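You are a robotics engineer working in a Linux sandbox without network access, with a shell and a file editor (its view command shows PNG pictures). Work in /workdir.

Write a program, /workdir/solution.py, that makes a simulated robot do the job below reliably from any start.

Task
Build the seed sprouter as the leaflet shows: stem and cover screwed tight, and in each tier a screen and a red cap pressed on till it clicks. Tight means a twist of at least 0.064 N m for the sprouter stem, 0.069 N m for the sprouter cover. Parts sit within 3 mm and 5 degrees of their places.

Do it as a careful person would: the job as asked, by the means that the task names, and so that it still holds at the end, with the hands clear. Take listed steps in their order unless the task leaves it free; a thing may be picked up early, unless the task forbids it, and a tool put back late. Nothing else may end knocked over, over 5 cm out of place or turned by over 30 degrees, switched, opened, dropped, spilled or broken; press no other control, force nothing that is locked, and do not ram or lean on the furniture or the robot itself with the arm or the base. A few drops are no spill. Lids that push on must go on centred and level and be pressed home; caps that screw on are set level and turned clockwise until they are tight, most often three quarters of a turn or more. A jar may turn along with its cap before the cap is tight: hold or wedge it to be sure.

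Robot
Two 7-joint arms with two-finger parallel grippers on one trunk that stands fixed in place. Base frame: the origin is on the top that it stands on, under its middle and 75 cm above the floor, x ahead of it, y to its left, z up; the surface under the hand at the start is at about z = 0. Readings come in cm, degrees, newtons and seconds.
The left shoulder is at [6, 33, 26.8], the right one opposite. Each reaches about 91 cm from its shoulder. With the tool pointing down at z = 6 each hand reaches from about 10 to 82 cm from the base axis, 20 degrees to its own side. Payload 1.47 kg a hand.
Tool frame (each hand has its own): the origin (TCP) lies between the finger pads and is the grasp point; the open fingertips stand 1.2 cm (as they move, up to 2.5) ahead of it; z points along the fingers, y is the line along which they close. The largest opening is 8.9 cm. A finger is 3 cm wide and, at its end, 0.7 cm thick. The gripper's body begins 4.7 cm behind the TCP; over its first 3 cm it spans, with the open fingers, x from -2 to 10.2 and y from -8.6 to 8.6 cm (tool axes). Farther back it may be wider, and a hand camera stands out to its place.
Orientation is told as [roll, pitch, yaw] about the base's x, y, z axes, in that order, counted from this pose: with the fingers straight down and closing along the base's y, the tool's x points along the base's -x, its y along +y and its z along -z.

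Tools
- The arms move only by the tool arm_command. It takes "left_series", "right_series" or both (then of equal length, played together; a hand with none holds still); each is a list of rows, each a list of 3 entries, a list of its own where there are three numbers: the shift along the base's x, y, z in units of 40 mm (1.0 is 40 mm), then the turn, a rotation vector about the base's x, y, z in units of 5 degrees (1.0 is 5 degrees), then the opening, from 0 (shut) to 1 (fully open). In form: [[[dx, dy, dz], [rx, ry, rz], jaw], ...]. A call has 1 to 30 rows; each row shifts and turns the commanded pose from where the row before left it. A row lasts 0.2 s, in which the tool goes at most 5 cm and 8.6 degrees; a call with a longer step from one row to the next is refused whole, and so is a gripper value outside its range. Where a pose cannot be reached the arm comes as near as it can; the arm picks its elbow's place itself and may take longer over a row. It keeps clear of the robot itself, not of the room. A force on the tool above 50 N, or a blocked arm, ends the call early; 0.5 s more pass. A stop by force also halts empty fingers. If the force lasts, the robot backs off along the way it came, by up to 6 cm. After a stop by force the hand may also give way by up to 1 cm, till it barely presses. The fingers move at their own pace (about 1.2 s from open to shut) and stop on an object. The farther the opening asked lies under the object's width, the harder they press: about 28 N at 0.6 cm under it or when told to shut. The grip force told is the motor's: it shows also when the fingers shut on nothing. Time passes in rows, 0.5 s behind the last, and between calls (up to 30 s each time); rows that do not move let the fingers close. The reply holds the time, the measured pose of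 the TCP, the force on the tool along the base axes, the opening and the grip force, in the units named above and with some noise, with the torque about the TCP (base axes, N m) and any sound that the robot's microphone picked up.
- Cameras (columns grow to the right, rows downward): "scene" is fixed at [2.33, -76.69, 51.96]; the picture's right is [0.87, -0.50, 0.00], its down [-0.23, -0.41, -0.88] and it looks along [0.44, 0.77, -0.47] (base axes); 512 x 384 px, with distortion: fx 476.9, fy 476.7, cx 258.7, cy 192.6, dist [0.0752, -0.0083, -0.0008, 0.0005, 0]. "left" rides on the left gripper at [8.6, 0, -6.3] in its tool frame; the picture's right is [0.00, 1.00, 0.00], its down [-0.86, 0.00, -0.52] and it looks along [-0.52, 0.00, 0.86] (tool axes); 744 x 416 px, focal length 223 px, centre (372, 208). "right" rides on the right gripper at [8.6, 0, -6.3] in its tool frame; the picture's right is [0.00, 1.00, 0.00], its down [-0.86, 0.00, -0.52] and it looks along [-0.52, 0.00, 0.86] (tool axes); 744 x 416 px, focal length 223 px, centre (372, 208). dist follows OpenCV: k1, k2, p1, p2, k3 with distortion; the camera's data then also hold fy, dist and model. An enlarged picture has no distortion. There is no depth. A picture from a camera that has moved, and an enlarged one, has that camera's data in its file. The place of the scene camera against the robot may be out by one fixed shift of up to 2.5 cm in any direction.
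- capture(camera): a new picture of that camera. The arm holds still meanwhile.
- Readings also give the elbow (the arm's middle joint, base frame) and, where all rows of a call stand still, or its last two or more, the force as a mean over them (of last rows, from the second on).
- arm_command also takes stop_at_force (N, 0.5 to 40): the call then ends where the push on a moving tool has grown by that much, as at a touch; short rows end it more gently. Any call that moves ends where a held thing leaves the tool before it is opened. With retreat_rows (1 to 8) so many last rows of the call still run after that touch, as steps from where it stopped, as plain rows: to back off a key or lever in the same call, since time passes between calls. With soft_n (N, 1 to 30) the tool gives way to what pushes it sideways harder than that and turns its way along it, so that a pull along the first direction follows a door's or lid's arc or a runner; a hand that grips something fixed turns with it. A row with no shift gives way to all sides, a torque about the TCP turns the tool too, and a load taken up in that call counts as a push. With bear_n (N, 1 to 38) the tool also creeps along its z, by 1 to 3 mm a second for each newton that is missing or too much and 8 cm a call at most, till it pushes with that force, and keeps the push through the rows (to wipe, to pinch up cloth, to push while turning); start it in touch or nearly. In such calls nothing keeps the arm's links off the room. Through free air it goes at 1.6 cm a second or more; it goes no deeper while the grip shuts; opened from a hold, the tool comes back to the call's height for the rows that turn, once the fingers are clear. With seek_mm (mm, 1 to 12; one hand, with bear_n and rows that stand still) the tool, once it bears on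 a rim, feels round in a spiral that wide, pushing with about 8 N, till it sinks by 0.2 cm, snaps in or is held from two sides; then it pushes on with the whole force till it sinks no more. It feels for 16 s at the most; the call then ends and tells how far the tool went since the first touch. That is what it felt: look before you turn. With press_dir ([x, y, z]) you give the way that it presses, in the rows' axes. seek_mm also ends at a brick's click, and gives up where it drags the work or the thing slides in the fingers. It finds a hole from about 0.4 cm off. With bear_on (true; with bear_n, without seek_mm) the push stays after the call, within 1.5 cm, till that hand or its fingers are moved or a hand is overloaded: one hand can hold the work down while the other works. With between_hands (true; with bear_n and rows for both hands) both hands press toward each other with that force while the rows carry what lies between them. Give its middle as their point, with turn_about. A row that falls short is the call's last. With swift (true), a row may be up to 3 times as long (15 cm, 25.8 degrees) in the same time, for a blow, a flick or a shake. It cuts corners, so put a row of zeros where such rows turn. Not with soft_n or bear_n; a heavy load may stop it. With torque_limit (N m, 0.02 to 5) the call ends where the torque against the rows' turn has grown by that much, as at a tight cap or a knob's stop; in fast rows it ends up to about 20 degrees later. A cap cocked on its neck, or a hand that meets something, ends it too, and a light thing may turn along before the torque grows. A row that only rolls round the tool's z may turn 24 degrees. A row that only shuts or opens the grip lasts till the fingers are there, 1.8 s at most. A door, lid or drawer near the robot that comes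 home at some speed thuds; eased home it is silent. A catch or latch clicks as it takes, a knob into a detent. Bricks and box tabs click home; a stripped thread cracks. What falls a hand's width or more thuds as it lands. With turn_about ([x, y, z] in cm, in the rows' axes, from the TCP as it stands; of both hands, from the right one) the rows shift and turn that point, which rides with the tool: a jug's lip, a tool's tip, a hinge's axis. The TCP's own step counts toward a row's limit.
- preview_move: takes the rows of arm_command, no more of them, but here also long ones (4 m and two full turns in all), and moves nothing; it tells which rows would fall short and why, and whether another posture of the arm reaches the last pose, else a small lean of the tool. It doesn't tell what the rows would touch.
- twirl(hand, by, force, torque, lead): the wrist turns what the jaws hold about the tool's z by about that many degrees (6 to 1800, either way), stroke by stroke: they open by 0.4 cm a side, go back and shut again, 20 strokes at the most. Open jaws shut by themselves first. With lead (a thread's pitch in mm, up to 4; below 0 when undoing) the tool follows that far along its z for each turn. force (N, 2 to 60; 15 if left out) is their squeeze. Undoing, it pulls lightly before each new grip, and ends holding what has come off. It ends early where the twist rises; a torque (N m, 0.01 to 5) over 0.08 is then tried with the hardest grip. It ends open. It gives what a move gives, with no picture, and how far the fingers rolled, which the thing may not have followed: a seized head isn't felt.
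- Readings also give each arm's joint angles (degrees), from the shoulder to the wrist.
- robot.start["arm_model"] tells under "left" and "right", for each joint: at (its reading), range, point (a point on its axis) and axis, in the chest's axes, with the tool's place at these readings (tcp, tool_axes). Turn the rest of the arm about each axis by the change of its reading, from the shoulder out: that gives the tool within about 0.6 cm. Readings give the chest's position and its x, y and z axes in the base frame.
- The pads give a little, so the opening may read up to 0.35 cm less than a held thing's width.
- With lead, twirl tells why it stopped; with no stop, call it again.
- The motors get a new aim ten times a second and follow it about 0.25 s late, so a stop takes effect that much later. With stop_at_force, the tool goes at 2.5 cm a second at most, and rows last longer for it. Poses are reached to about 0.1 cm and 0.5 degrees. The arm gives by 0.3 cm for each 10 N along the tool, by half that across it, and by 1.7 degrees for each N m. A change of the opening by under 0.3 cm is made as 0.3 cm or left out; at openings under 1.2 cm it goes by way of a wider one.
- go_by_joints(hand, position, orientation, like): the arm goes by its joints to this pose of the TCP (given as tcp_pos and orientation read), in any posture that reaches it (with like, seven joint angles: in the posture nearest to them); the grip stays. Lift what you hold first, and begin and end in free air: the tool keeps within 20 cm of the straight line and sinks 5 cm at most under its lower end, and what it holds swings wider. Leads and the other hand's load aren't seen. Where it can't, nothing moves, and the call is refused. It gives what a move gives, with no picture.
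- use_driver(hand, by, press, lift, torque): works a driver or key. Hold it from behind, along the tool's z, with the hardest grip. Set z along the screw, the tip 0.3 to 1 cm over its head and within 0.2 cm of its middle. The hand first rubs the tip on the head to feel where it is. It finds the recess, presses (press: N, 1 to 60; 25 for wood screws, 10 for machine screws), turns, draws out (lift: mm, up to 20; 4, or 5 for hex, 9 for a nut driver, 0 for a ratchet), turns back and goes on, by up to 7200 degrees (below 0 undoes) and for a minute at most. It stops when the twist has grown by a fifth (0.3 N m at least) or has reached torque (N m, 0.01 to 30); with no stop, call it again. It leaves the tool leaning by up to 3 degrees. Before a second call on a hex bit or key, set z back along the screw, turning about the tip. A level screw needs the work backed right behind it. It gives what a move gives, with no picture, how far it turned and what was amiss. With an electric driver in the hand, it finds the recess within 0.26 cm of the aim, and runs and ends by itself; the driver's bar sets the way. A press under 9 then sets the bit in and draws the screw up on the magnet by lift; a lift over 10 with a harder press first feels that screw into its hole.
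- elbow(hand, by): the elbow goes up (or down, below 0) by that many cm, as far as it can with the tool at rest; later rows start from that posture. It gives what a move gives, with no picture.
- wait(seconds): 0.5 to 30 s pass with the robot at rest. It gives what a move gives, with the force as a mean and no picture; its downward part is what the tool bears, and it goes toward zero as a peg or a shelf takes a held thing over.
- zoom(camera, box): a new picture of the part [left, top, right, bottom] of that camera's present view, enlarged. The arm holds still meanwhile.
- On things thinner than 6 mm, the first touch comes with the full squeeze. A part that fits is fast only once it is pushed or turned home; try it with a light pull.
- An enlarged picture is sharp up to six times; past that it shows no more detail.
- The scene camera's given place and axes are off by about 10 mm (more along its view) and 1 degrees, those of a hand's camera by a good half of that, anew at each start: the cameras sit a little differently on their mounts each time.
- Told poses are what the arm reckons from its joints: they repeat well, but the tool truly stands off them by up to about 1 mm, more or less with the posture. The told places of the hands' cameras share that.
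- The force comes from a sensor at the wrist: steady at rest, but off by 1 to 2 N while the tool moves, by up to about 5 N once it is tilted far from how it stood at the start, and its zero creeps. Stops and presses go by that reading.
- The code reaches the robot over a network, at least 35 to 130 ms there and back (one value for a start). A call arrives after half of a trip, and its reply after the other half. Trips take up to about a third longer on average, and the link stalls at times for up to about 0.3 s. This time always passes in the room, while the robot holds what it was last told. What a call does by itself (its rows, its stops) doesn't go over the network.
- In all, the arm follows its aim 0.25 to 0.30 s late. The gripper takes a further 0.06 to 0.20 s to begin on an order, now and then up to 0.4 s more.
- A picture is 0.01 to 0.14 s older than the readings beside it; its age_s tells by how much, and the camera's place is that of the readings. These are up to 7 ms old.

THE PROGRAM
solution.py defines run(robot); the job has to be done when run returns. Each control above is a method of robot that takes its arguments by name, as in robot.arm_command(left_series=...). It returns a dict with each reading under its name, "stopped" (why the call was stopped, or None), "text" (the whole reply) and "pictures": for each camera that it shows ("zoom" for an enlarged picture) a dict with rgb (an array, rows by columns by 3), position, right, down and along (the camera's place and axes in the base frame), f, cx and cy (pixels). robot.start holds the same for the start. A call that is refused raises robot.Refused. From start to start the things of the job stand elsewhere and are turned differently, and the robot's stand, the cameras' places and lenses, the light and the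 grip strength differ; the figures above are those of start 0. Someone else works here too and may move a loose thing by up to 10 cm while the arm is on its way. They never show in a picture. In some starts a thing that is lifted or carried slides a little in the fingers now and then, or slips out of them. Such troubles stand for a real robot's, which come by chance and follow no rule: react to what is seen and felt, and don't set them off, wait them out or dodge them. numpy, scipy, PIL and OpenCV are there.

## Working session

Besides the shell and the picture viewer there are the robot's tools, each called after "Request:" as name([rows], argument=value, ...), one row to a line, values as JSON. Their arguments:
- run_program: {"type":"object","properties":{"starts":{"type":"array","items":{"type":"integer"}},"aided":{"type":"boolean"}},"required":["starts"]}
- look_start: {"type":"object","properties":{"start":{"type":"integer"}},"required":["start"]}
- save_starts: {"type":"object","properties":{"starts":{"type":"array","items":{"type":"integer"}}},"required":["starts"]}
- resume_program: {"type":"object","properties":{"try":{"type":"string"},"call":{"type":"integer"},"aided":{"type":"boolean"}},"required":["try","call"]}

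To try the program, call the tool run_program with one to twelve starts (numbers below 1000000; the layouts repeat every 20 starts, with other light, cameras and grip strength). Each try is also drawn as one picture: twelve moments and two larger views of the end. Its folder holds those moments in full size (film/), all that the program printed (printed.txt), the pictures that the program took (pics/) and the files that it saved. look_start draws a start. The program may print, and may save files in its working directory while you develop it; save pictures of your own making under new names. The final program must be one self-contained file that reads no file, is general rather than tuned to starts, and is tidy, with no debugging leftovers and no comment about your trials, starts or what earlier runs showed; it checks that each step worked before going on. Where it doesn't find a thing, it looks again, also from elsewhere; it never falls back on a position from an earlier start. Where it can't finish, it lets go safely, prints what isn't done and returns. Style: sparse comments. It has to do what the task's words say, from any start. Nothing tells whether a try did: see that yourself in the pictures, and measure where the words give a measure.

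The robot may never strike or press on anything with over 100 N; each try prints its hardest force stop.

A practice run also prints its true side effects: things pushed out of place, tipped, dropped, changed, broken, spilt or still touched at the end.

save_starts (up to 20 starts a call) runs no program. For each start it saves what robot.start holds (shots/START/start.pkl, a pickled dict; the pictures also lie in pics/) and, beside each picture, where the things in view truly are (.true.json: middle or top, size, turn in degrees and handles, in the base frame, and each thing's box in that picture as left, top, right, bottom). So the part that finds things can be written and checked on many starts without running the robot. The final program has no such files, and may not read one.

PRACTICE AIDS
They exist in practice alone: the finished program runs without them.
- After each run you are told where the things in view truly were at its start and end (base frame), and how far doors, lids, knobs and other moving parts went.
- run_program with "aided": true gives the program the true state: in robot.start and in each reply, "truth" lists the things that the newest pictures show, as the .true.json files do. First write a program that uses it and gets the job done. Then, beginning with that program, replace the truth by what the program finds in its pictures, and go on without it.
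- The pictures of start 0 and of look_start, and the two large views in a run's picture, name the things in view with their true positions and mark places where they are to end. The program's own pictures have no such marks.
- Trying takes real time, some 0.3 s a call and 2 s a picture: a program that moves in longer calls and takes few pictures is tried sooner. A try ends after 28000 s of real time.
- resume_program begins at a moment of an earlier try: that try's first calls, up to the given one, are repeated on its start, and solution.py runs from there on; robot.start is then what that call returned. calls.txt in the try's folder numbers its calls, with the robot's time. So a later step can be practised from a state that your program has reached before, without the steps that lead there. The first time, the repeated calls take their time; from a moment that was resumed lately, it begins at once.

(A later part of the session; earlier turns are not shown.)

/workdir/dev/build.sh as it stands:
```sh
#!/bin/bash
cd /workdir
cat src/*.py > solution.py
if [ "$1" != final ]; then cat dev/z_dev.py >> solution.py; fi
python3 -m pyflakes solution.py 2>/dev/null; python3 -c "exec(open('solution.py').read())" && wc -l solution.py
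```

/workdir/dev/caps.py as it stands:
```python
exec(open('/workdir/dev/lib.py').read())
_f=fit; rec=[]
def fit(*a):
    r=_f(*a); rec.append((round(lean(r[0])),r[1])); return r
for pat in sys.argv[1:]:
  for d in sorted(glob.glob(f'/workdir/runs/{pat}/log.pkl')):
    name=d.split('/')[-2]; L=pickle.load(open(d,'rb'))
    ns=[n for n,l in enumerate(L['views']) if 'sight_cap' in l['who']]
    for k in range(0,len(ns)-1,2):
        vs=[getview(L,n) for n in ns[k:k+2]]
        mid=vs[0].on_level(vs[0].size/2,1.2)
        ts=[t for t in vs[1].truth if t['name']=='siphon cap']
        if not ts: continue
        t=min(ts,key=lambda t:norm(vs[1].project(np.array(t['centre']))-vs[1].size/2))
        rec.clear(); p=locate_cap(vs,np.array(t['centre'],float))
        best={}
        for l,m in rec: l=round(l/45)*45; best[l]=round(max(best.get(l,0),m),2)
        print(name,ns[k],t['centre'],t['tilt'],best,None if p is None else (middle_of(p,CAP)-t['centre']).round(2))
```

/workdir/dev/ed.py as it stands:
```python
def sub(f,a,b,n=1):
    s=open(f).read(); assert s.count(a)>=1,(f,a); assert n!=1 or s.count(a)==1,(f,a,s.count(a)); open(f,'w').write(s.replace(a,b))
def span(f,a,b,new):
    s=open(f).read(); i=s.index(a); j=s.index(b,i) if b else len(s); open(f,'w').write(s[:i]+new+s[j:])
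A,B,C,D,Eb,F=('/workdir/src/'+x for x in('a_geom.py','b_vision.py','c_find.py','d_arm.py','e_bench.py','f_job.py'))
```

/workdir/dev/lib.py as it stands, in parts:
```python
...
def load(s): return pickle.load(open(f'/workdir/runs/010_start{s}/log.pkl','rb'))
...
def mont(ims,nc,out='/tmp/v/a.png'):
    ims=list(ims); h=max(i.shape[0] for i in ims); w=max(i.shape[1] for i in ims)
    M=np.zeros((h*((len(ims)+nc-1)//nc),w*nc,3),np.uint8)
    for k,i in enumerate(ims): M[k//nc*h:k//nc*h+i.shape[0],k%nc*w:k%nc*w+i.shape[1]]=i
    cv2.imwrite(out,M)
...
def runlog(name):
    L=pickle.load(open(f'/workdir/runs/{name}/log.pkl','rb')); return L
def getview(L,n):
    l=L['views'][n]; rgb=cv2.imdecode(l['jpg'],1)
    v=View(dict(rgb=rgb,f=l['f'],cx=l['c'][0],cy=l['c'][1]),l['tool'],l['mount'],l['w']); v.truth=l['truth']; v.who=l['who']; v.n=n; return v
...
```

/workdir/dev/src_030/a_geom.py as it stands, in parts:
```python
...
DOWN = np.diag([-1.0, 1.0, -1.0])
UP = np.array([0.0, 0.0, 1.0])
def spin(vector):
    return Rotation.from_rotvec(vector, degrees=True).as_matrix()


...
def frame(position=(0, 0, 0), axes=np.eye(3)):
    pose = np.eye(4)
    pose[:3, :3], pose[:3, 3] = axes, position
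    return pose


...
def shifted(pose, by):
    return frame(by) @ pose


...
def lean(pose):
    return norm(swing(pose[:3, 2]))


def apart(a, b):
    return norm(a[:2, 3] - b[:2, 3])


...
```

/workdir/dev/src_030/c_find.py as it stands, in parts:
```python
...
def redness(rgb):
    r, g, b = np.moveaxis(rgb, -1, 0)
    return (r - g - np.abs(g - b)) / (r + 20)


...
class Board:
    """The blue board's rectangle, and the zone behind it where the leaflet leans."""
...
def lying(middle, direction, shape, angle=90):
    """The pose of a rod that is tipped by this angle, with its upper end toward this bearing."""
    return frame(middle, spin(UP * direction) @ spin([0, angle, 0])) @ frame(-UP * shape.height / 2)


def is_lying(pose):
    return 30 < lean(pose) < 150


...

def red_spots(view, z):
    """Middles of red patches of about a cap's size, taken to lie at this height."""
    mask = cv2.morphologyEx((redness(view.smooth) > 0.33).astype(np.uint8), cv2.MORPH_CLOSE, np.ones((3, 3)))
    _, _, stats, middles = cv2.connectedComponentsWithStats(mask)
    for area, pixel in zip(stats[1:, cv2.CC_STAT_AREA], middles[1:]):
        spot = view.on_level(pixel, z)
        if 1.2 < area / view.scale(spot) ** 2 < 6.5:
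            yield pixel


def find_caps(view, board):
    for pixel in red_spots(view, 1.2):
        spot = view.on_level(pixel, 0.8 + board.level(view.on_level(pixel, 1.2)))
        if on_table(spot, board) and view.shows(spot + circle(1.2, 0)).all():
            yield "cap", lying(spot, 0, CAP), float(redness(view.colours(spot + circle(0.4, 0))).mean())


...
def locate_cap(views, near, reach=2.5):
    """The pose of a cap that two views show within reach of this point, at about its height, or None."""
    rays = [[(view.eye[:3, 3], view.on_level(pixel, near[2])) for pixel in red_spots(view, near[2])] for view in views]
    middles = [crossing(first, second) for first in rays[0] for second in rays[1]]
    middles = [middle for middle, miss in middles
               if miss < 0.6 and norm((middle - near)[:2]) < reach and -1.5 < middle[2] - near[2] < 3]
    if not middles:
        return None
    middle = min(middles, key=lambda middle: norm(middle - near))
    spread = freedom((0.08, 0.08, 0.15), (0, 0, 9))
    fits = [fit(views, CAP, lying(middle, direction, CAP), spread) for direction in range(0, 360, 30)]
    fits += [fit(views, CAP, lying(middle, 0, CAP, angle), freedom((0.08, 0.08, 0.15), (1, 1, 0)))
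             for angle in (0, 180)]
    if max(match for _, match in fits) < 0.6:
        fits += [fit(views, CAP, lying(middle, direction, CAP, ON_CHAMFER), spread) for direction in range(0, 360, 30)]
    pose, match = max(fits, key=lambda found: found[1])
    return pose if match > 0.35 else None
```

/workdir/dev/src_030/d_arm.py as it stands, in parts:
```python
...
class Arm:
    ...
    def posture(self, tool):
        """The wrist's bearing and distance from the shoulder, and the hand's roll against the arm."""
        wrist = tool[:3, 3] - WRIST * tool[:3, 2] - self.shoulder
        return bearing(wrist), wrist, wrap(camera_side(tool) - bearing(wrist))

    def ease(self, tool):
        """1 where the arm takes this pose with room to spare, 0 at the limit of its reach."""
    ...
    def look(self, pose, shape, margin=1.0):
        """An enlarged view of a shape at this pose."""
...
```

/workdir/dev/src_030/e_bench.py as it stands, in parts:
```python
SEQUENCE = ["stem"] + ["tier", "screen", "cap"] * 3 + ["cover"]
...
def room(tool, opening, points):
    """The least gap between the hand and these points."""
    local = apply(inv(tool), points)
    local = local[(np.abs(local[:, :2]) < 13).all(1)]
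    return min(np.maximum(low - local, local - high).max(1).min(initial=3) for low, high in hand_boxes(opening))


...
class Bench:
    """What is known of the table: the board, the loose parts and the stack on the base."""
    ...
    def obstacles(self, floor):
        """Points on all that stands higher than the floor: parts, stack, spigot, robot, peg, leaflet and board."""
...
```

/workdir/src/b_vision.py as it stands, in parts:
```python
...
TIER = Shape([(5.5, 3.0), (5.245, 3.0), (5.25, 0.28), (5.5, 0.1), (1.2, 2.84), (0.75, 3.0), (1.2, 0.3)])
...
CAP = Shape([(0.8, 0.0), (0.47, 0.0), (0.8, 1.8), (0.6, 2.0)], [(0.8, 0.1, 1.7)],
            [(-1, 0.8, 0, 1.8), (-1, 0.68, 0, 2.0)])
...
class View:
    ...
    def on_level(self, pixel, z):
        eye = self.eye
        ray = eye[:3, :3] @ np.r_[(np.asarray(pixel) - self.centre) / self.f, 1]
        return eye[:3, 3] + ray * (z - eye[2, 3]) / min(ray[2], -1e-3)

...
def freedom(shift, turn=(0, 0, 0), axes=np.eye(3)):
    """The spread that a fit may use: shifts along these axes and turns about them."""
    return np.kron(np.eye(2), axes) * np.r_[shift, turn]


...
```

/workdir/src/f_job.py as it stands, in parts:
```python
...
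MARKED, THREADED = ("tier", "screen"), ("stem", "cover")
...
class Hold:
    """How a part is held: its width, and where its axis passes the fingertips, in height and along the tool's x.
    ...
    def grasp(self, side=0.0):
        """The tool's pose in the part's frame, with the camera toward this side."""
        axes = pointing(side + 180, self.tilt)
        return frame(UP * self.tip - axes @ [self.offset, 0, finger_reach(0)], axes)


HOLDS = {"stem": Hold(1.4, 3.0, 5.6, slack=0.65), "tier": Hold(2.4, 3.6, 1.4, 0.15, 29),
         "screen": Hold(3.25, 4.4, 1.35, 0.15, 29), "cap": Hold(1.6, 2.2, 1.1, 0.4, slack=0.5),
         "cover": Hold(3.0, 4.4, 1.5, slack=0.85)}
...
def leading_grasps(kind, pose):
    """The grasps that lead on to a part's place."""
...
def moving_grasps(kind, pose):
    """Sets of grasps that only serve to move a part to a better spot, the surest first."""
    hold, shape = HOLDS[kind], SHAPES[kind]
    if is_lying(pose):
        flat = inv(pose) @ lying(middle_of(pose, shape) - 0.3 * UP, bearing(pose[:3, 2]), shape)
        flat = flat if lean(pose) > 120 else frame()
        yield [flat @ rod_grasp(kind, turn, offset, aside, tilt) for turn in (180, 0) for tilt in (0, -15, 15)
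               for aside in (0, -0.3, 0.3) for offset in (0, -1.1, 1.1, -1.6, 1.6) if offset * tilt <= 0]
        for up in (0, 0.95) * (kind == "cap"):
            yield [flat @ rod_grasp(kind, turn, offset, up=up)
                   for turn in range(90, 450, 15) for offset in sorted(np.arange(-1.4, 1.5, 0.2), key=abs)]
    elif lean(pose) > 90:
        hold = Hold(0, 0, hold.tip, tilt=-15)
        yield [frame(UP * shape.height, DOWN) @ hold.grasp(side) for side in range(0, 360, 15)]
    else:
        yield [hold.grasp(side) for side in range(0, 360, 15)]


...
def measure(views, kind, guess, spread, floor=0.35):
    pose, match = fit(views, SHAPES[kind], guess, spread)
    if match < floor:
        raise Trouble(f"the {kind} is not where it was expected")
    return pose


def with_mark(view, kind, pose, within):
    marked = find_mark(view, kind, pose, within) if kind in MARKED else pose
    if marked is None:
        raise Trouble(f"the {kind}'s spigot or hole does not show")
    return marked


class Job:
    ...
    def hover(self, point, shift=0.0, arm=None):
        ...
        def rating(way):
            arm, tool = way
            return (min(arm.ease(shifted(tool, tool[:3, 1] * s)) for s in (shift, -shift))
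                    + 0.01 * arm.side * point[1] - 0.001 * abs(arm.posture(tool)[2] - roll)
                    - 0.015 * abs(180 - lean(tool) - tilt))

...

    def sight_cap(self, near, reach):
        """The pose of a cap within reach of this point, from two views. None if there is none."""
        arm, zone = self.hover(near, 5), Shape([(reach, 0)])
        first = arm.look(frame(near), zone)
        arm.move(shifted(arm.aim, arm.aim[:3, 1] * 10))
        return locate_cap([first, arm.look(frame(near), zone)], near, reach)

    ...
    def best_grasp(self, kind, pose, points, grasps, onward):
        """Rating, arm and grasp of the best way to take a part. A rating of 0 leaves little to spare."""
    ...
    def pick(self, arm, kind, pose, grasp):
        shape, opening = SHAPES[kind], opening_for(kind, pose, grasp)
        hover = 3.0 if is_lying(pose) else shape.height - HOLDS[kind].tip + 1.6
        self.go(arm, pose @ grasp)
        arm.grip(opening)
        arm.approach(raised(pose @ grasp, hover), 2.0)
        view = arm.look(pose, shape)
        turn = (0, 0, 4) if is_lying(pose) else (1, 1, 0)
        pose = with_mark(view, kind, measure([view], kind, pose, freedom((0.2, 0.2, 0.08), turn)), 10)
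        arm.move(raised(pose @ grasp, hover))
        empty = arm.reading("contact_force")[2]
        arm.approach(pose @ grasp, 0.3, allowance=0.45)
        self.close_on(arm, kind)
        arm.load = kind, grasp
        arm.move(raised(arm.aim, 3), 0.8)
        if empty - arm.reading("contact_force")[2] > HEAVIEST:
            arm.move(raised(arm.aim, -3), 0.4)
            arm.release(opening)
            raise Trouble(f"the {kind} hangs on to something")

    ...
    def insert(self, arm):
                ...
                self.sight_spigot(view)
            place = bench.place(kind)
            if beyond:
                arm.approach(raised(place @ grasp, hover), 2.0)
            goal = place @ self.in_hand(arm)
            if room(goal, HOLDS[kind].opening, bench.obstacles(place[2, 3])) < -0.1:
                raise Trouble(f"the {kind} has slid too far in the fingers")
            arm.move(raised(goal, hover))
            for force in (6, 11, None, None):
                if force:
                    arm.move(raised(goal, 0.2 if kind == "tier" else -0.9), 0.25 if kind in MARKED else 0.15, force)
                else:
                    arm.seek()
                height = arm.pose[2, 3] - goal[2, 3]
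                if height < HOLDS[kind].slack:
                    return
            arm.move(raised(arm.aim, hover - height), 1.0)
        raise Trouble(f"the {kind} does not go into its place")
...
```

```bash
cd /workdir; cat > /tmp/r.py <<'E'
import glob
exec(''.join(open(f).read() for f in sorted(glob.glob('/workdir/src/*.py'))))
b=Board.__new__(Board); b.low=np.array([25,-38.]); b.high=np.array([55,38.])
be=Bench(b,frame([35,0,.9])); be.parts={k:[] for k in HOLDS}
be.stack=['stem']
for kind in ['tier','screen','cap']*3+['cover']:
    place=be.place(kind); g=HOLDS[kind].grasp(25 if kind in MARKED else 0)
    out=[]
    for sl in (-6,-4,-2,0,2,4,6):
        gg=g@frame([0,0,1.2])@frame(axes=spin([0,sl,0]))@frame([0,0,-1.2])
        out.append(round(float(room(place@gg,HOLDS[kind].opening,be.obstacles(place[2,3]))),2))
    print(kind,be.level,out)
    be.stack.append(kind)
E
python3 /tmp/r.py; grep -n "seek" -r runs/0[12]*/dev.txt runs/030*/dev.txt | cut -c1-220 | head -50
```

```text
tier 0 [-0.01, 0.1, 0.3, 0.46, 0.57, 0.69, 0.81]
screen 0 [0.15, 0.31, 0.42, 0.53, 0.65, 0.58, 0.51]
cap 0 [0.15, 0.16, 0.16, 0.16, 0.12, 0.02, -0.06]
tier 1 [1.1, 1.1, 1.1, 1.1, 1.1, 1.1, 1.1]
screen 1 [0.8, 0.76, 0.74, 0.71, 0.65, 0.58, 0.51]
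cap 1 [0.15, 0.16, 0.16, 0.16, 0.12, 0.09, 0.05]
tier 2 [1.1, 1.1, 1.1, 1.1, 1.1, 1.1, 1.1]
screen 2 [0.8, 0.76, 0.74, 0.71, 0.65, 0.58, 0.51]
cap 2 [0.15, 0.16, 0.16, 0.16, 0.12, 0.09, 0.05]
cover 3 [1.9, 1.9, 1.9, 1.9, 1.9, 1.9, 1.9]
runs/015_start0/dev.txt:57:  54  106.2   r arm_c 6 {'bear_n': 8, 'seek_mm': 3} [35.09 -0.07 12.24] [ -0.1   0.  138.7] F [0.  0.3 0.9] w 1.4 >> the right tool went since the first touch: [-0.12, -0.11, -0.84] | stopped i
runs/015_start0/dev.txt:224: 197  497.9   l arm_c 6 {'bear_n': 8, 'seek_mm': 3} [31.98 -0.03  8.41] [ 0.6 -1.4 -0.1] F [-1.8  0.   1. ] w 1.6 >> the left tool went since the first touch: [0.14, 0.14, -0.09] | heard: snap
runs/015_start0/dev.txt:292: 249  628.3   r arm_c 6 {'bear_n': 8, 'seek_mm': 3} [35.78 -0.89 10.55] [  0.1  24.1 -59.8] F [-1.7  1.   7.2] w 3.08 >> the right tool went since the first touch: [-0.09, 0.12, -0.13]
runs/015_start0/dev.txt:340: 291  719.2   l arm_c 6 {'bear_n': 8, 'seek_mm': 3} [32.   -0.48 11.4 ] [-0.1 -0.4  4.9] F [-0.6  0.5  0.5] w 1.6 >> the left tool went since the first touch: [-0.06, 0.0, -0.74] | stopped in 
runs/015_start1/dev.txt:301: 251  628.1   r arm_c 6 {'bear_n': 8, 'seek_mm': 3} [36.03 -0.44 10.56] [  0.4  24.  -24.4] F [ 0.3 -0.9  0.4] w 3.07 >> the right tool went since the first touch: [-0.36, -0.06, -2.71] | stop
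runs/015_start10/dev.txt:216: 188  488.7   l arm_c 6 {'bear_n': 8, 'seek_mm': 3} [35.56  1.29 10.37] [-0.6 25.2 63.9] F [ 1.9 -1.3 -0.7] w 2.24 >> the left tool went since the first touch: [-0.21, 0.09, -0.06] | stopped 
runs/015_start14/dev.txt:527: 441 1085.9   l arm_c 6 {'bear_n': 8, 'seek_mm': 3} [35.02  0.23 17.58] [   0.8   -0.3 -139.6] F [ 4.2 -3.2  6.6] w 3.0 >> the left tool went since the first touch: [-0.14, 0.43, 0.03]
runs/015_start16/dev.txt:198: 171  468.3   l arm_c 6 {'bear_n': 8, 'seek_mm': 3} [31.53 -0.08  8.47] [-1.  -1.6  0.2] F [-0.5  0.2  1.6] w 1.56 >> the left tool went since the first touch: [-0.24, -0.1, 0.03] | stopped i
runs/015_start18/dev.txt:309: 259  647.2   r arm_c 6 {'bear_n': 8, 'seek_mm': 3} [31.54 -0.32 11.35] [ 0.9 -1.4 -0.6] F [2.8 0.5 0.7] w 1.61 >> the right tool went since the first touch: [-0.37, -0.3, 0.08] | stopped in 
runs/015_start2/dev.txt:217: 194  490.6   l arm_c 6 {'bear_n': 8, 'seek_mm': 3} [31.87 -0.11  8.7 ] [ 0.2 -2.1 -1.3] F [-0.2  0.5  0.9] w 1.55 >> the left tool went since the first touch: [-0.05, -0.06, -0.74] | stopped 
runs/015_start2/dev.txt:555: 483 1124.4   l arm_c 6 {'bear_n': 8, 'seek_mm': 3} [31.69  0.09 14.49] [-0.5 -1.1  1.4] F [ 2.6 -2.6  7.8] w 1.6 >> the left tool went since the first touch: [-0.28, 0.38, -0.02]
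runs/015_start9/dev.txt:127: 107  294.6   r arm_c 6 {'bear_n': 8, 'seek_mm': 3} [35.87 -1.05  7.64] [  0.6  23.3 -44.2] F [ 0.8 -0.2  1.7] w 3.27 >> the right tool went since the first touch: [-0.24, -0.07, -2.72] | stop
runs/015_start9/dev.txt:176: 150  400.1   r arm_c 6 {'bear_n': 8, 'seek_mm': 3} [31.54 -0.22  8.48] [ 0.2 -1.7 -0.1] F [0.6 0.2 1.2] w 1.58 >> the right tool went since the first touch: [-0.21, -0.31, 0.03] | stopped in 
runs/018_start16/dev.txt:209: 180  464.0   r arm_c 6 {'bear_n': 8, 'seek_mm': 3} [31.56  0.1   8.45] [ 0.1 -0.6  0.3] F [-0.3  0.   1.1] w 1.6 >> the right tool went since the first touch: [-0.11, -0.17, -0.79] | stopped
runs/018_start2/dev.txt:381: 327  757.3   l arm_c 6 {'bear_n': 8, 'seek_mm': 3} [31.69  0.03 11.7 ] [ 0.1 -3.6  0.1] F [-0.1  0.9  1.5] w 1.55 >> the left tool went since the first touch: [-0.09, 0.08, -0.75] | stops so 
runs/018_start2/dev.txt:526: 447 1014.5   l arm_c 6 {'bear_n': 8, 'seek_mm': 3} [31.68  0.01 14.51] [-0.2 -3.4  0.8] F [-0.1  0.5  0.7] w 1.6 >> the left tool went since the first touch: [-0.02, 0.09, -0.73] | stops so f
runs/021_start14/dev.txt:591: 504 1076.7   l arm_c 6 {'bear_n': 8, 'seek_mm': 3} [35.17  0.18 17.54] [  -0.3   -0.2 -138.3] F [-1.3  0.   0.5] w 3.0 T [ 0.01 -0.06 -0.01] >> the left tool went since the first touch: [-0.
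runs/021_start24/dev.txt:152: 139  317.8   l arm_c 6 {'bear_n': 8, 'seek_mm': 3} [30.82  0.7   7.82] [-0.2 23.9 25.9] F [9.3 3.2 4.8] w 2.2 T [ 0.1   0.03 -0.03] >> the left tool went since the first touch: [-0.53, 0.03,
runs/021_start24/dev.txt:153: 140  334.6   l arm_c 6 {'bear_n': 8, 'seek_mm': 3} [30.53  0.92  7.75] [-0.9 25.1 20.3] F [ 6.3 -4.1  4.4] w 2.2 T [0.08 0.09 0.1 ] >> the left tool went since the first touch: [-0.26, 0.22,
runs/021_start33/dev.txt:57:  54  114.0   l arm_c 6 {'bear_n': 8, 'seek_mm': 3} [35.2   0.07 12.14] [   0.1   -1.  -139.5] F [-1.7  1.3 -0.1] w 1.39 T [-0.11 -0.03  0.01] >> the left tool went since the first touch: [-0.
runs/026_start38/dev.txt:558: 476 1001.0   l arm_c 6 {'bear_n': 8, 'seek_mm': 3} [35.33 -0.12 17.51] [   0.2   -0.1 -139.5] F [-2.   0.2  8.2] w 3.01 T [0.13 0.06 0.  ] >> the left tool went since the first touch: [0.08,
runs/027_start42/dev.txt:104:  99  220.1   l arm_c 6 {'bear_n': 8, 'seek_mm': 3} [35.47 -0.13 12.58] [-0.1  1.5 -0.6] F [-1.1  1.3  0.7] w 1.41 T [ 0.04  0.06 -0.01] >> the left tool went since the first touch: [0.35, -0
runs/029_start52/dev.txt:57:  54  110.2   l arm_c 6 {'bear_n': 8, 'seek_mm': 3} [35.1   0.09 12.15] [  -0.1   -1.  -138.5] F [ 0.3 -0.5  1. ] w 1.4 T [ 0.03 -0.02  0.  ] >> the left tool went since the first touch: [-0.3
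runs/030_start55/dev.txt:172: 152  356.8   l arm_c 6 {'bear_n': 8, 'seek_mm': 3} [35.78  0.62  8.79] [-0.5 21.2 23. ] F [5.4 2.2 6.4] w 3.04 T [-0.16  0.34 -0.1 ] >> the left tool went since the first touch: [-0.1, 0.31,
runs/030_start55/dev.txt:173: 153  373.7   l arm_c 6 {'bear_n': 8, 'seek_mm': 3} [35.59  0.8   8.85] [-0.5 21.2 27.5] F [0.1 7.2 8.4] w 3.04 T [-0.43  0.1  -0.08] >> the left tool went since the first touch: [-0.22, 0.18
runs/030_start55/dev.txt:185: 163  406.0   l arm_c 6 {'bear_n': 8, 'seek_mm': 3} [35.43  0.95  8.88] [-1.  20.5 27. ] F [-0.7  1.2  1.5] w 3.04 T [-0.07  0.   -0.01] >> the left tool went since the first touch: [0.07, 0.
runs/030_start55/dev.txt:186: 164  423.3   l arm_c 6 {'bear_n': 8, 'seek_mm': 3} [35.5   0.83  8.85] [-1.3 20.6 27.9] F [-0.8  7.1  7.9] w 3.04 T [-0.37  0.12 -0.09] >> the left tool went since the first touch: [0.03, -0
runs/030_start55/dev.txt:198: 174  467.0   l arm_c 6 {'bear_n': 8, 'seek_mm': 3} [35.56  1.22  8.76] [ 0.8 20.9 32.5] F [-6.7 -3.5 11.2] w 3.04 T [-0.2  -0.04 -0.07] >> the left tool went since the first touch: [0.16, 0.
runs/030_start55/dev.txt:199: 175  481.9   l arm_c 6 {'bear_n': 8, 'seek_mm': 3} [35.42  1.76  8.02] [ 3.  22.7 37.9] F [0.2 0.1 0.3] w 3.04 T [-0.01 -0.02 -0.03] >> the left tool went since the first touch: [-0.14, 0.54
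```

```bash
cd /workdir; python3 - <<'E'
exec(open('dev/ed.py').read())
sub(F,'''            for force in (6, 11, None, None):
                if force:''','''            for force in (6, 11) + (None,) * (self.setbacks > 1 if kind in MARKED else 2):
                if force:''')
E
grep -n "locate_cap\|TROUBLE\|find_parts" runs/030_start54/dev.txt | cut -c1-260 | tail -24; cat runs/030_start54/printed.txt | tail -20; mkdir -p /tmp/v; python3 - <<'E'
exec(open('/workdir/dev/lib.py').read())
L=runlog('030_start54')
ns=[n for n,l in enumerate(L['views']) if 'sight_cap' in l['who']]
print(ns)
ims=[]
for n in ns[-12:]:
    v=getview(L,n); im=cv2.resize(v.rgb.astype(np.uint8)[...,::-1].copy(),(300,int(300*v.size[1]/v.size[0])),interpolation=cv2.INTER_AREA)
    cv2.putText(im,f"{n} {np.percentile(redness(v.smooth),99.5):.2f}",(4,16),0,.5,(0,255,255),1); ims.append(im)
mont(ims,4)
E
```

```text
324: 292  612.3   -> locate_cap v [65, 66] lean 90 dir 0.2 err [ 0.01  0.   -0.02] true [30.8, -12.4, 1.7] yaw 93.0 tilt 89
454: 398  844.3   -> locate_cap v [85, 86] lean 90 dir 66.4 err [-0.01  0.04  0.13] true [38.6, -20.0, 1.7] yaw 156.0 tilt 90
492: 430  920.2 TROUBLE insert injected slip
503: 442  940.2   -> find_parts (array([35.08,  0.04,  0.88]), {'stem': [], 'tier': [[47.5, 30.1]], 'screen': [[45.8, -32.0]], 'cap': [[56.3, 3.2]], 'cover': [[32.4, 15.6]]})
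511: 450  961.0   -> locate_cap v [96, 97] lean 90 dir -64.7 err [-0.09  0.11  0.03] true [32.0, -2.8, 8.3] yaw 27.0 tilt 87
521: 458  981.1 TROUBLE pick the fingers did not close on the cap
531: 469 1000.0   -> find_parts (array([35.05,  0.03,  0.86]), {'stem': [], 'tier': [[47.5, 30.1]], 'screen': [[45.9, -32.0]], 'cap': [[56.4, 3.2]], 'cover': [[32.4, 15.6]]})
539: 477 1021.7   -> locate_cap v [105, 106] lean 90 dir -44.3 err [-0.04  0.05 -0.04] true [35.1, -4.1, 8.3] yaw 45.0 tilt 89
559: 496 1072.6   -> locate_cap v [108, 109] lean 90 dir 61.6 err [-0.03  0.08 -0.06] true [30.9, -12.8, 1.7] yaw 150.0 tilt 89
697: 607 1316.3   -> locate_cap None
705: 616 1329.7   -> find_parts (array([35.05,  0.04,  0.85]), {'stem': [], 'tier': [], 'screen': [], 'cap': [[56.3, 3.2]], 'cover': [[32.4, 15.6]]})
709: 621 1345.0   -> locate_cap None
717: 630 1358.1   -> find_parts (array([35.05,  0.04,  0.85]), {'stem': [], 'tier': [], 'screen': [[40.3, 4.1], [40.7, -3.5]], 'cap': [[56.3, 3.2]], 'cover': [[32.4, 15.6]]})
721: 635 1375.2   -> locate_cap None
729: 644 1387.4   -> find_parts (array([35.05,  0.04,  0.85]), {'stem': [], 'tier': [], 'screen': [], 'cap': [[56.3, 3.1]], 'cover': [[32.5, 15.6]]})
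733: 649 1403.3   -> locate_cap None
741: 658 1417.7   -> find_parts (array([35.05,  0.04,  0.85]), {'stem': [], 'tier': [], 'screen': [], 'cap': [[56.4, 3.2]], 'cover': [[32.5, 15.6]]})
745: 663 1434.7   -> locate_cap None
753: 672 1448.5   -> find_parts (array([35.05,  0.04,  0.85]), {'stem': [], 'tier': [], 'screen': [[40.5, 3.8]], 'cap': [[56.4, 3.2]], 'cover': [[32.4, 15.6]]})
757: 677 1466.4   -> locate_cap None
765: 686 1481.0   -> find_parts (array([35.05,  0.04,  0.85]), {'stem': [], 'tier': [], 'screen': [], 'cap': [[56.3, 3.1]], 'cover': [[32.5, 15.6]]})
769: 691 1497.5   -> locate_cap None
770: 691 1497.5 TROUBLE add the cap could not be fitted
780: 701 1511.7   -> find_parts (array([35.05,  0.04,  0.85]), {'stem': [], 'tier': [], 'screen': [], 'cap': [[56.3, 3.2]], 'cover': [[32.5, 15.6]]})
Looking again: injected slip.
Looking again: stopped in row 6 (right hand): the held thing left the tool; the commanded pose is now the measured one.
Looking again: injected slip.
Looking again: the fingers did not close on the cap.
The cap is not home yet.
Looking again: the cap is not where it was expected.
Looking again: the cap is not where it was expected.
Looking again: the cap is not where it was expected.
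Looking again: the cap is not where it was expected.
Looking again: the cap is not where it was expected.
Looking again: the cap is not where it was expected.
Looking again: the cap is not where it was expected.
Stopped: the cap could not be fitted. Not fitted: cap, cover.
calls 702 pics 172 cpu 135 t 1523.0
[36, 37, 47, 48, 50, 51, 60, 61, 62, 63, 65, 66, 85, 86, 96, 97, 105, 106, 108, 109, 130, 131, 136, 137, 142, 143, 148, 149, 154, 155, 160, 161, 166, 167]
```

View /tmp/v/a.png

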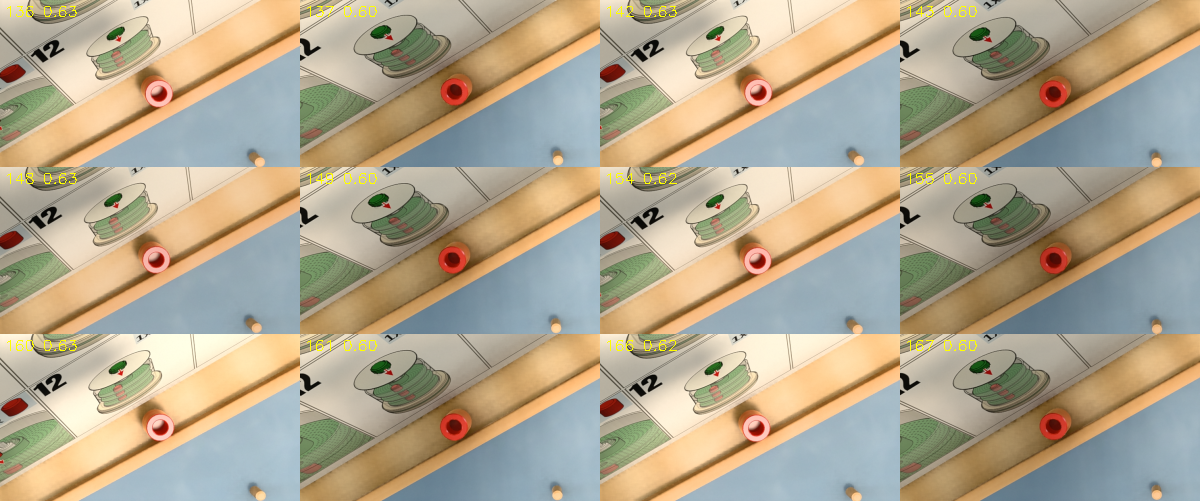

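```bash
cd /workdir; python3 dev/caps.py '02[6-9]*' '030*' > /tmp/caps_old.txt 2>&1; python3 - <<'E'
exec(open('dev/ed.py').read())
span(C,'def red_spots','def find_caps','''def red_spots(view, z):
    """Middles of red patches of about a cap's size, taken to lie at this height. Glare may make them pale."""
    found = []
    for floor in (0.33, 0.18):
        mask = cv2.morphologyEx((redness(view.smooth) > floor).astype(np.uint8), cv2.MORPH_CLOSE, np.ones((3, 3)))
        _, _, stats, middles = cv2.connectedComponentsWithStats(mask)
        for area, pixel in zip(stats[1:, cv2.CC_STAT_AREA], middles[1:]):
            scale = view.scale(view.on_level(pixel, z))
            if 1.2 < area / scale ** 2 < 6.5 and all(norm(pixel - other) > scale for other in found):
                found.append(pixel)
    return found


''')
sub(F,'''            return (min(arm.ease(shifted(tool, tool[:3, 1] * s)) for s in (shift, -shift))
                    + 0.01''','''            ease = min(arm.ease(shifted(tool, tool[:3, 1] * s)) for s in (shift, -shift))
            return (min(ease, 0.4 if self.setbacks else 1) + 0.01''')
E
sed -n '/def hover/,/return arm$/p' src/f_job.py; python3 dev/caps.py '02[6-9]*' '030*' > /tmp/caps_new.txt 2>&1; wc -l /tmp/caps_*.txt; diff /tmp/caps_old.txt /tmp/caps_new.txt; cat dev/sweeps.py
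```

```text
    def hover(self, point, shift=0.0, arm=None):
        """Brings a camera over the point, after a setback from another side. Gives the arm used."""
        roll, tilt = OUTLOOKS[self.setbacks % len(OUTLOOKS)]

        def rating(way):
            arm, tool = way
            ease = min(arm.ease(shifted(tool, tool[:3, 1] * s)) for s in (shift, -shift))
            return (min(ease, 0.4 if self.setbacks else 1) + 0.01 * arm.side * point[1] - 0.001 * abs(arm.posture(tool)[2] - roll)
                    - 0.015 * abs(180 - lean(tool) - tilt))

        arms, tilts = [arm] if arm else self.arms, (22, 0) if point[2] < 3 else (22,)
        arm, tool = max([(arm, arm.viewpoint(point, side, tilt))
                         for arm in arms for side in range(0, 360, 30) for tilt in tilts], key=rating)
        self.go(arm, shifted(tool, tool[:3, 1] * -shift))
        arm.grip(WIDEST)
        return arm
  117 /tmp/caps_new.txt
  117 /tmp/caps_old.txt
  234 total
95,99c95,99
< 030_start54 130 [56.0, 3.2, 1.0] 180 {} None
< 030_start54 136 [56.0, 3.2, 1.0] 180 {} None
< 030_start54 142 [56.0, 3.2, 1.0] 180 {} None
< 030_start54 148 [56.0, 3.2, 1.0] 180 {} None
< 030_start54 154 [56.0, 3.2, 1.0] 180 {} None
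---
> 030_start54 130 [56.0, 3.2, 1.0] 180 {90: 0.35, 0: 0.55, 180: 0.38, 135: 0.33} [-0.05 -0.05  0.48]
> 030_start54 136 [56.0, 3.2, 1.0] 180 {90: 0.34, 0: 0.49, 180: 0.74} [-0.03 -0.03  0.19]
> 030_start54 142 [56.0, 3.2, 1.0] 180 {90: 0.35, 0: 0.52, 180: 0.52, 135: 0.34} [-0.03 -0.09  0.62]
> 030_start54 148 [56.0, 3.2, 1.0] 180 {90: 0.34, 0: 0.51, 180: 0.4, 135: 0.34} [-0.08 -0.01  0.79]
> 030_start54 154 [56.0, 3.2, 1.0] 180 {90: 0.34, 0: 0.49, 180: 0.39, 135: 0.33} [-0.06  0.06  0.57]
exec(open('/workdir/dev/lib.py').read())
exec(open('/workdir/src/e_bench.py').read())
def sweeps(pats):
    for pat in pats:
      for d in sorted(glob.glob(f'/workdir/runs/{pat}/log.pkl')):
        name=d.split('/')[-2]; L=pickle.load(open(d,'rb'))
        ns=[n for n,l in enumerate(L['views']) if 'sweep' in l['who']]
        mounts={}
        for l in L['views']: mounts[l['arm']]=l['mount']
        for k in range(0,len(ns)-3,4):
            vs=[getview(L,n) for n in ns[k:k+4]]
            for v,n in zip(vs,ns[k:k+4]): v.mount=mounts[L['views'][n]['arm']]
            T={}
            for v in vs:
                for t in v.truth or []: T[t['name'],tuple(np.round(t['centre']))]=t
            T=list(T.values())
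            b=next((t for l in L['views'][:ns[k+3]+1][::-1] for t in l['truth'] or [] if t['name']=='sprouter base'),None)
            if b is None: continue
            base=frame([*b['centre'][:2],.9])
            on=lambda nm:sum(t['name']==nm and norm(np.subtract(t['centre'][:2],base[:2,3]))<1 for t in T)
            bench=Bench(Board(vs),base)
            bench.stack=['stem']*on('sprouter stem')+['tier']*min(3,on('sprouter tier'))+['screen']*min(3,on('seed screen'))
            if bench.stack and 'stem' not in bench.stack: bench.stack.append('stem')
            yield name,k//4,vs,bench,T
```

```bash
cd /workdir; python3 - <<'E'
exec(open('dev/ed.py').read())
sub(C,'''    fits += [fit(views, CAP, lying(middle, 0, CAP, angle), freedom((0.08, 0.08, 0.15), (1, 1, 0)))
             for angle in (0, 180)]''','''    fits += [fit(views, CAP, lying(middle - lower * UP, 0, CAP, angle), freedom((0.08, 0.08, 0.15), (1, 1, 0)))
             for angle in (0, 180) for lower in (0, 0.7)]''')
sub(F,'''            return (min(ease, 0.4 if self.setbacks else 1) + 0.01 * arm.side * point[1] - 0.001 * abs(arm.posture(tool)[2] - roll)
                    - 0.015 * abs(180 - lean(tool) - tilt))''','''            return (min(ease, 0.4 if self.setbacks else 1) + 0.01 * arm.side * point[1]
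                    - 0.001 * abs(arm.posture(tool)[2] - roll) - 0.015 * abs(180 - lean(tool) - tilt))''')
E
python3 dev/caps.py '02[6-9]*' '030*' > /tmp/caps_new2.txt 2>&1; grep -v "] \(89\|90\|88\|87\|91\) {" /tmp/caps_new2.txt; python3 - <<'E'
import re
a=open('/tmp/caps_new.txt').read().split('\n'); b=open('/tmp/caps_new2.txt').read().split('\n')
for x,y in zip(a,b):
    if x.split('}')[-1]!=y.split('}')[-1]: print(x);print(y)
E
cat > /tmp/g.py <<'E'
import glob,pickle
exec(''.join(open(f).read() for f in sorted(glob.glob('/workdir/src/*.py'))))
np.set_printoptions(precision=1,suppress=True)
class R: pass
r=R(); r.start=pickle.load(open(f'/workdir/shots/14/start.pkl','rb')); j=Job(r)
for bx in (31,35,38):
  b=Board.__new__(Board); b.low=np.array([bx-10,-38.]); b.high=np.array([bx+20,38.])
  j.bench=be=Bench(b,frame([bx,0,.9])); be.parts={k:[] for k in HOLDS}; be.stack=SEQUENCE[:9]
  for y in (3,-15,-30):
    for nm,p in (('ud',lying(np.array([bx+21,y,1.]),0,CAP,180)),('up',lying(np.array([bx+21,y,1.]),0,CAP,0)),('ly',lying(np.array([bx+21,y,.8]),90,CAP)),('lx',lying(np.array([bx+21.2,y,.8]),0,CAP))):
        pts=be.obstacles(0)
        out=[(round(float(j.best_grasp('cap',p,pts,g,k==0)[0]),2)) for k,g in enumerate([leading_grasps('cap',p),*moving_grasps('cap',p)])]
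        print(bx,y,nm,out)
E
python3 /tmp/g.py
```

```text
028_start43 105 [31.6, -0.1, 5.5] 0 {} None
028_start43 117 [31.6, -0.1, 5.5] 0 {90: 0.43, 0: 0.79, 180: 0.59} [-0.02  0.01  0.06]
028_start43 128 [31.6, -0.1, 5.5] 0 {90: 0.44, 0: 0.78, 180: 0.58} [-0.05  0.03  0.05]
028_start43 139 [31.6, -0.1, 5.5] 0 {90: 0.45, 0: 0.79, 180: 0.59} [-0.02  0.01  0.04]
028_start43 150 [31.6, -0.1, 5.5] 0 {90: 0.43, 0: 0.8, 180: 0.6} [-0.03  0.01  0.03]
028_start43 161 [31.6, -0.1, 5.5] 0 {90: 0.45, 0: 0.77, 180: 0.59} [-0.02  0.02 -0.  ]
028_start48 97 [26.5, 0.0, 5.5] 0 {90: 0.67, 0: 0.33, 180: 0.32} [1.66 1.76 2.73]
028_start52 120 [18.1, -25.3, 1.1] 135 {90: 0.36, 0: 0.35, 180: 0.37, 135: 0.65} [ 0.13  0.06 -0.1 ]
028_start52 127 [18.1, -25.3, 1.1] 135 {} None
028_start52 133 [18.1, -25.3, 1.1] 135 {} None
028_start52 139 [18.1, -25.3, 1.1] 135 {90: 0.37, 0: 0.35, 180: 0.35, 135: 0.71} [ 0.15  0.09 -0.16]
028_start52 146 [18.1, -25.3, 1.1] 135 {} None
028_start52 152 [18.1, -25.3, 1.1] 135 {} None
028_start52 158 [18.1, -25.3, 1.1] 135 {} None
029_start43 103 [31.5, -0.2, 5.5] 0 {} None
029_start43 135 [31.5, -0.2, 5.5] 0 {} None
029_start43 143 [31.5, -0.2, 5.5] 0 {} None
029_start48 43 [32.8, -16.1, 1.9] 180 {90: 0.33, 0: 0.6, 180: 0.81} [ 0.01 -0.03  0.01]
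029_start48 110 [26.5, 0.0, 5.5] 0 {} None
029_start48 134 [26.5, 0.0, 5.5] 0 {} None
029_start48 150 [26.5, 0.0, 5.5] 0 {} None
029_start52 43 [31.3, -12.8, 1.9] 180 {90: 0.35, 0: 0.61, 180: 0.81} [ 0.14 -0.06 -0.15]
029_start52 113 [31.6, -0.2, 5.5] 0 {} None
029_start52 121 [31.6, -0.2, 5.5] 0 {} None
029_start52 129 [31.6, -0.2, 5.5] 0 {} None
029_start52 137 [31.6, -0.2, 5.5] 0 {} None
029_start52 145 [31.6, -0.2, 5.5] 0 {} None
029_start52 153 [31.6, -0.2, 5.5] 0 {} None
030_start54 96 [31.5, 0.1, 5.5] 0 {} None
030_start54 105 [31.5, 0.1, 5.5] 0 {} None
030_start54 130 [56.0, 3.2, 1.0] 180 {90: 0.35, 0: 0.55, 180: 0.71} [-0.04 -0.05  0.17]
030_start54 136 [56.0, 3.2, 1.0] 180 {90: 0.34, 0: 0.55, 180: 0.75} [-0.03 -0.02  0.11]
030_start54 142 [56.0, 3.2, 1.0] 180 {90: 0.35, 0: 0.56, 180: 0.71} [-0.05 -0.02  0.19]
030_start54 148 [56.0, 3.2, 1.0] 180 {90: 0.34, 0: 0.55, 180: 0.76} [-0.07 -0.01 -0.01]
030_start54 154 [56.0, 3.2, 1.0] 180 {90: 0.34, 0: 0.49, 180: 0.7} [-0.07  0.04 -0.07]
030_start54 160 [56.0, 3.2, 1.0] 180 {} None
030_start54 166 [56.0, 3.2, 1.0] 180 {} None
028_start43 117 [31.6, -0.1, 5.5] 0 {90: 0.43, 0: 0.54, 180: 0.44, 135: 0.43} [-0.   -0.15  0.74]
028_start43 117 [31.6, -0.1, 5.5] 0 {90: 0.43, 0: 0.79, 180: 0.59} [-0.02  0.01  0.06]
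028_start43 128 [31.6, -0.1, 5.5] 0 {90: 0.44, 0: 0.54, 180: 0.46, 135: 0.43} [-0.02 -0.13  0.73]
028_start43 128 [31.6, -0.1, 5.5] 0 {90: 0.44, 0: 0.78, 180: 0.58} [-0.05  0.03  0.05]
028_start43 139 [31.6, -0.1, 5.5] 0 {90: 0.45, 0: 0.79, 180: 0.42} [-0.01  0.    0.06]
028_start43 139 [31.6, -0.1, 5.5] 0 {90: 0.45, 0: 0.79, 180: 0.59} [-0.02  0.01  0.04]
028_start43 150 [31.6, -0.1, 5.5] 0 {90: 0.43, 0: 0.8, 180: 0.44} [-0.03  0.01  0.05]
028_start43 150 [31.6, -0.1, 5.5] 0 {90: 0.43, 0: 0.8, 180: 0.6} [-0.03  0.01  0.03]
029_start52 43 [31.3, -12.8, 1.9] 180 {90: 0.35, 0: 0.61, 180: 0.81} [ 0.14 -0.06 -0.12]
029_start52 43 [31.3, -12.8, 1.9] 180 {90: 0.35, 0: 0.61, 180: 0.81} [ 0.14 -0.06 -0.15]
030_start54 130 [56.0, 3.2, 1.0] 180 {90: 0.35, 0: 0.55, 180: 0.38, 135: 0.33} [-0.05 -0.05  0.48]
030_start54 130 [56.0, 3.2, 1.0] 180 {90: 0.35, 0: 0.55, 180: 0.71} [-0.04 -0.05  0.17]
030_start54 136 [56.0, 3.2, 1.0] 180 {90: 0.34, 0: 0.49, 180: 0.74} [-0.03 -0.03  0.19]
030_start54 136 [56.0, 3.2, 1.0] 180 {90: 0.34, 0: 0.55, 180: 0.75} [-0.03 -0.02  0.11]
030_start54 142 [56.0, 3.2, 1.0] 180 {90: 0.35, 0: 0.52, 180: 0.52, 135: 0.34} [-0.03 -0.09  0.62]
030_start54 142 [56.0, 3.2, 1.0] 180 {90: 0.35, 0: 0.56, 180: 0.71} [-0.05 -0.02  0.19]
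030_start54 148 [56.0, 3.2, 1.0] 180 {90: 0.34, 0: 0.51, 180: 0.4, 135: 0.34} [-0.08 -0.01  0.79]
030_start54 148 [56.0, 3.2, 1.0] 180 {90: 0.34, 0: 0.55, 180: 0.76} [-0.07 -0.01 -0.01]
030_start54 154 [56.0, 3.2, 1.0] 180 {90: 0.34, 0: 0.49, 180: 0.39, 135: 0.33} [-0.06  0.06  0.57]
030_start54 154 [56.0, 3.2, 1.0] 180 {90: 0.34, 0: 0.49, 180: 0.7} [-0.07  0.04 -0.07]
31 3 ud [-inf, -0.36]
31 3 up [-0.09, -0.09]
31 3 ly [-0.95, -0.95, -0.32, 0.13]
31 3 lx [-0.94, -0.94, -0.32, 0.13]
31 -15 ud [-inf, -0.35]
31 -15 up [-0.07, -0.07]
31 -15 ly [-0.92, -0.92, -0.29, 0.16]
31 -15 lx [-0.92, -0.92, -0.3, 0.16]
31 -30 ud [-inf, -0.0]
31 -30 up [0.11, 0.11]
31 -30 ly [-0.89, -0.89, 0.49, 0.79]
31 -30 lx [-0.89, 0.84, 0.48, 0.79]
35 3 ud [-inf, -0.36]
35 3 up [-0.09, -0.09]
35 3 ly [-0.95, -0.95, -0.32, 0.13]
35 3 lx [-0.94, -0.94, -0.32, 0.13]
35 -15 ud [-inf, -0.35]
35 -15 up [-0.07, -0.07]
35 -15 ly [-0.92, -0.92, -0.29, 0.16]
35 -15 lx [-0.92, -0.92, -0.3, 0.16]
35 -30 ud [-inf, -0.0]
35 -30 up [0.11, 0.11]
35 -30 ly [-0.89, -0.89, 0.49, 0.79]
35 -30 lx [-0.89, 0.84, 0.48, 0.79]
38 3 ud [-inf, -0.36]
38 3 up [-0.09, -0.09]
38 3 ly [-0.95, -0.95, -0.32, 0.13]
38 3 lx [-0.94, -0.94, -0.32, 0.13]
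38 -15 ud [-inf, -0.35]
38 -15 up [-0.07, -0.07]
38 -15 ly [-0.92, -0.92, -0.29, 0.16]
38 -15 lx [-0.92, -0.92, -0.3, 0.16]
38 -30 ud [-inf, -0.0]
38 -30 up [0.11, 0.11]
38 -30 ly [-0.89, -0.89, 0.49, 0.79]
38 -30 lx [-0.89, 0.84, 0.48, 0.79]
```

```bash
cd /workdir; python3 - <<'E'
exec(open('dev/ed.py').read())
sub(F,'''        hold = Hold(0, 0, hold.tip, tilt=-15)
        yield [frame(UP * shape.height, DOWN) @ hold.grasp(side) for side in range(0, 360, 15)]''','''        for up, offset in ((0, 0), (0.2, -0.6), (0.2, 0.6)):
            top = Hold(0, 0, hold.tip + up, offset, -15)
            yield [frame(UP * shape.height, DOWN) @ top.grasp(side) for side in range(0, 360, 15)]''')
E
python3 /tmp/g.py | grep ud; dev/build.sh; awk 'length>120' src/*.py
```

```text
31 3 ud [-inf, -0.36, -0.33, -0.05]
31 -15 ud [-inf, -0.35, -0.33, -0.03]
31 -30 ud [-inf, -0.0, 0.16, 0.16]
35 3 ud [-inf, -0.36, -0.33, -0.05]
35 -15 ud [-inf, -0.35, -0.33, -0.03]
35 -30 ud [-inf, -0.0, 0.16, 0.16]
38 3 ud [-inf, -0.36, -0.33, -0.05]
38 -15 ud [-inf, -0.35, -0.33, -0.03]
38 -30 ud [-inf, -0.0, 0.16, 0.16]
1598 solution.py
```

```bash
cd /workdir; python3 - <<'E'
exec(open('dev/ed.py').read())
sub(F,'''        view = arm.look(pose, shape)
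        turn = (0, 0, 4) if is_lying(pose) else (1, 1, 0)
        pose = with_mark(view, kind, measure([view], kind, pose, freedom((0.2, 0.2, 0.08), turn)), 10)
''','''        if kind != "cap" or apart(pose, self.bench.base) > TIER.radius:
            view = arm.look(pose, shape)
            turn = (0, 0, 4) if is_lying(pose) else (1, 1, 0)
            pose = with_mark(view, kind, measure([view], kind, pose, freedom((0.2, 0.2, 0.08), turn)), 10)
''')
E
dev/build.sh; awk 'length>120' src/*.py
```

```text
1599 solution.py
```

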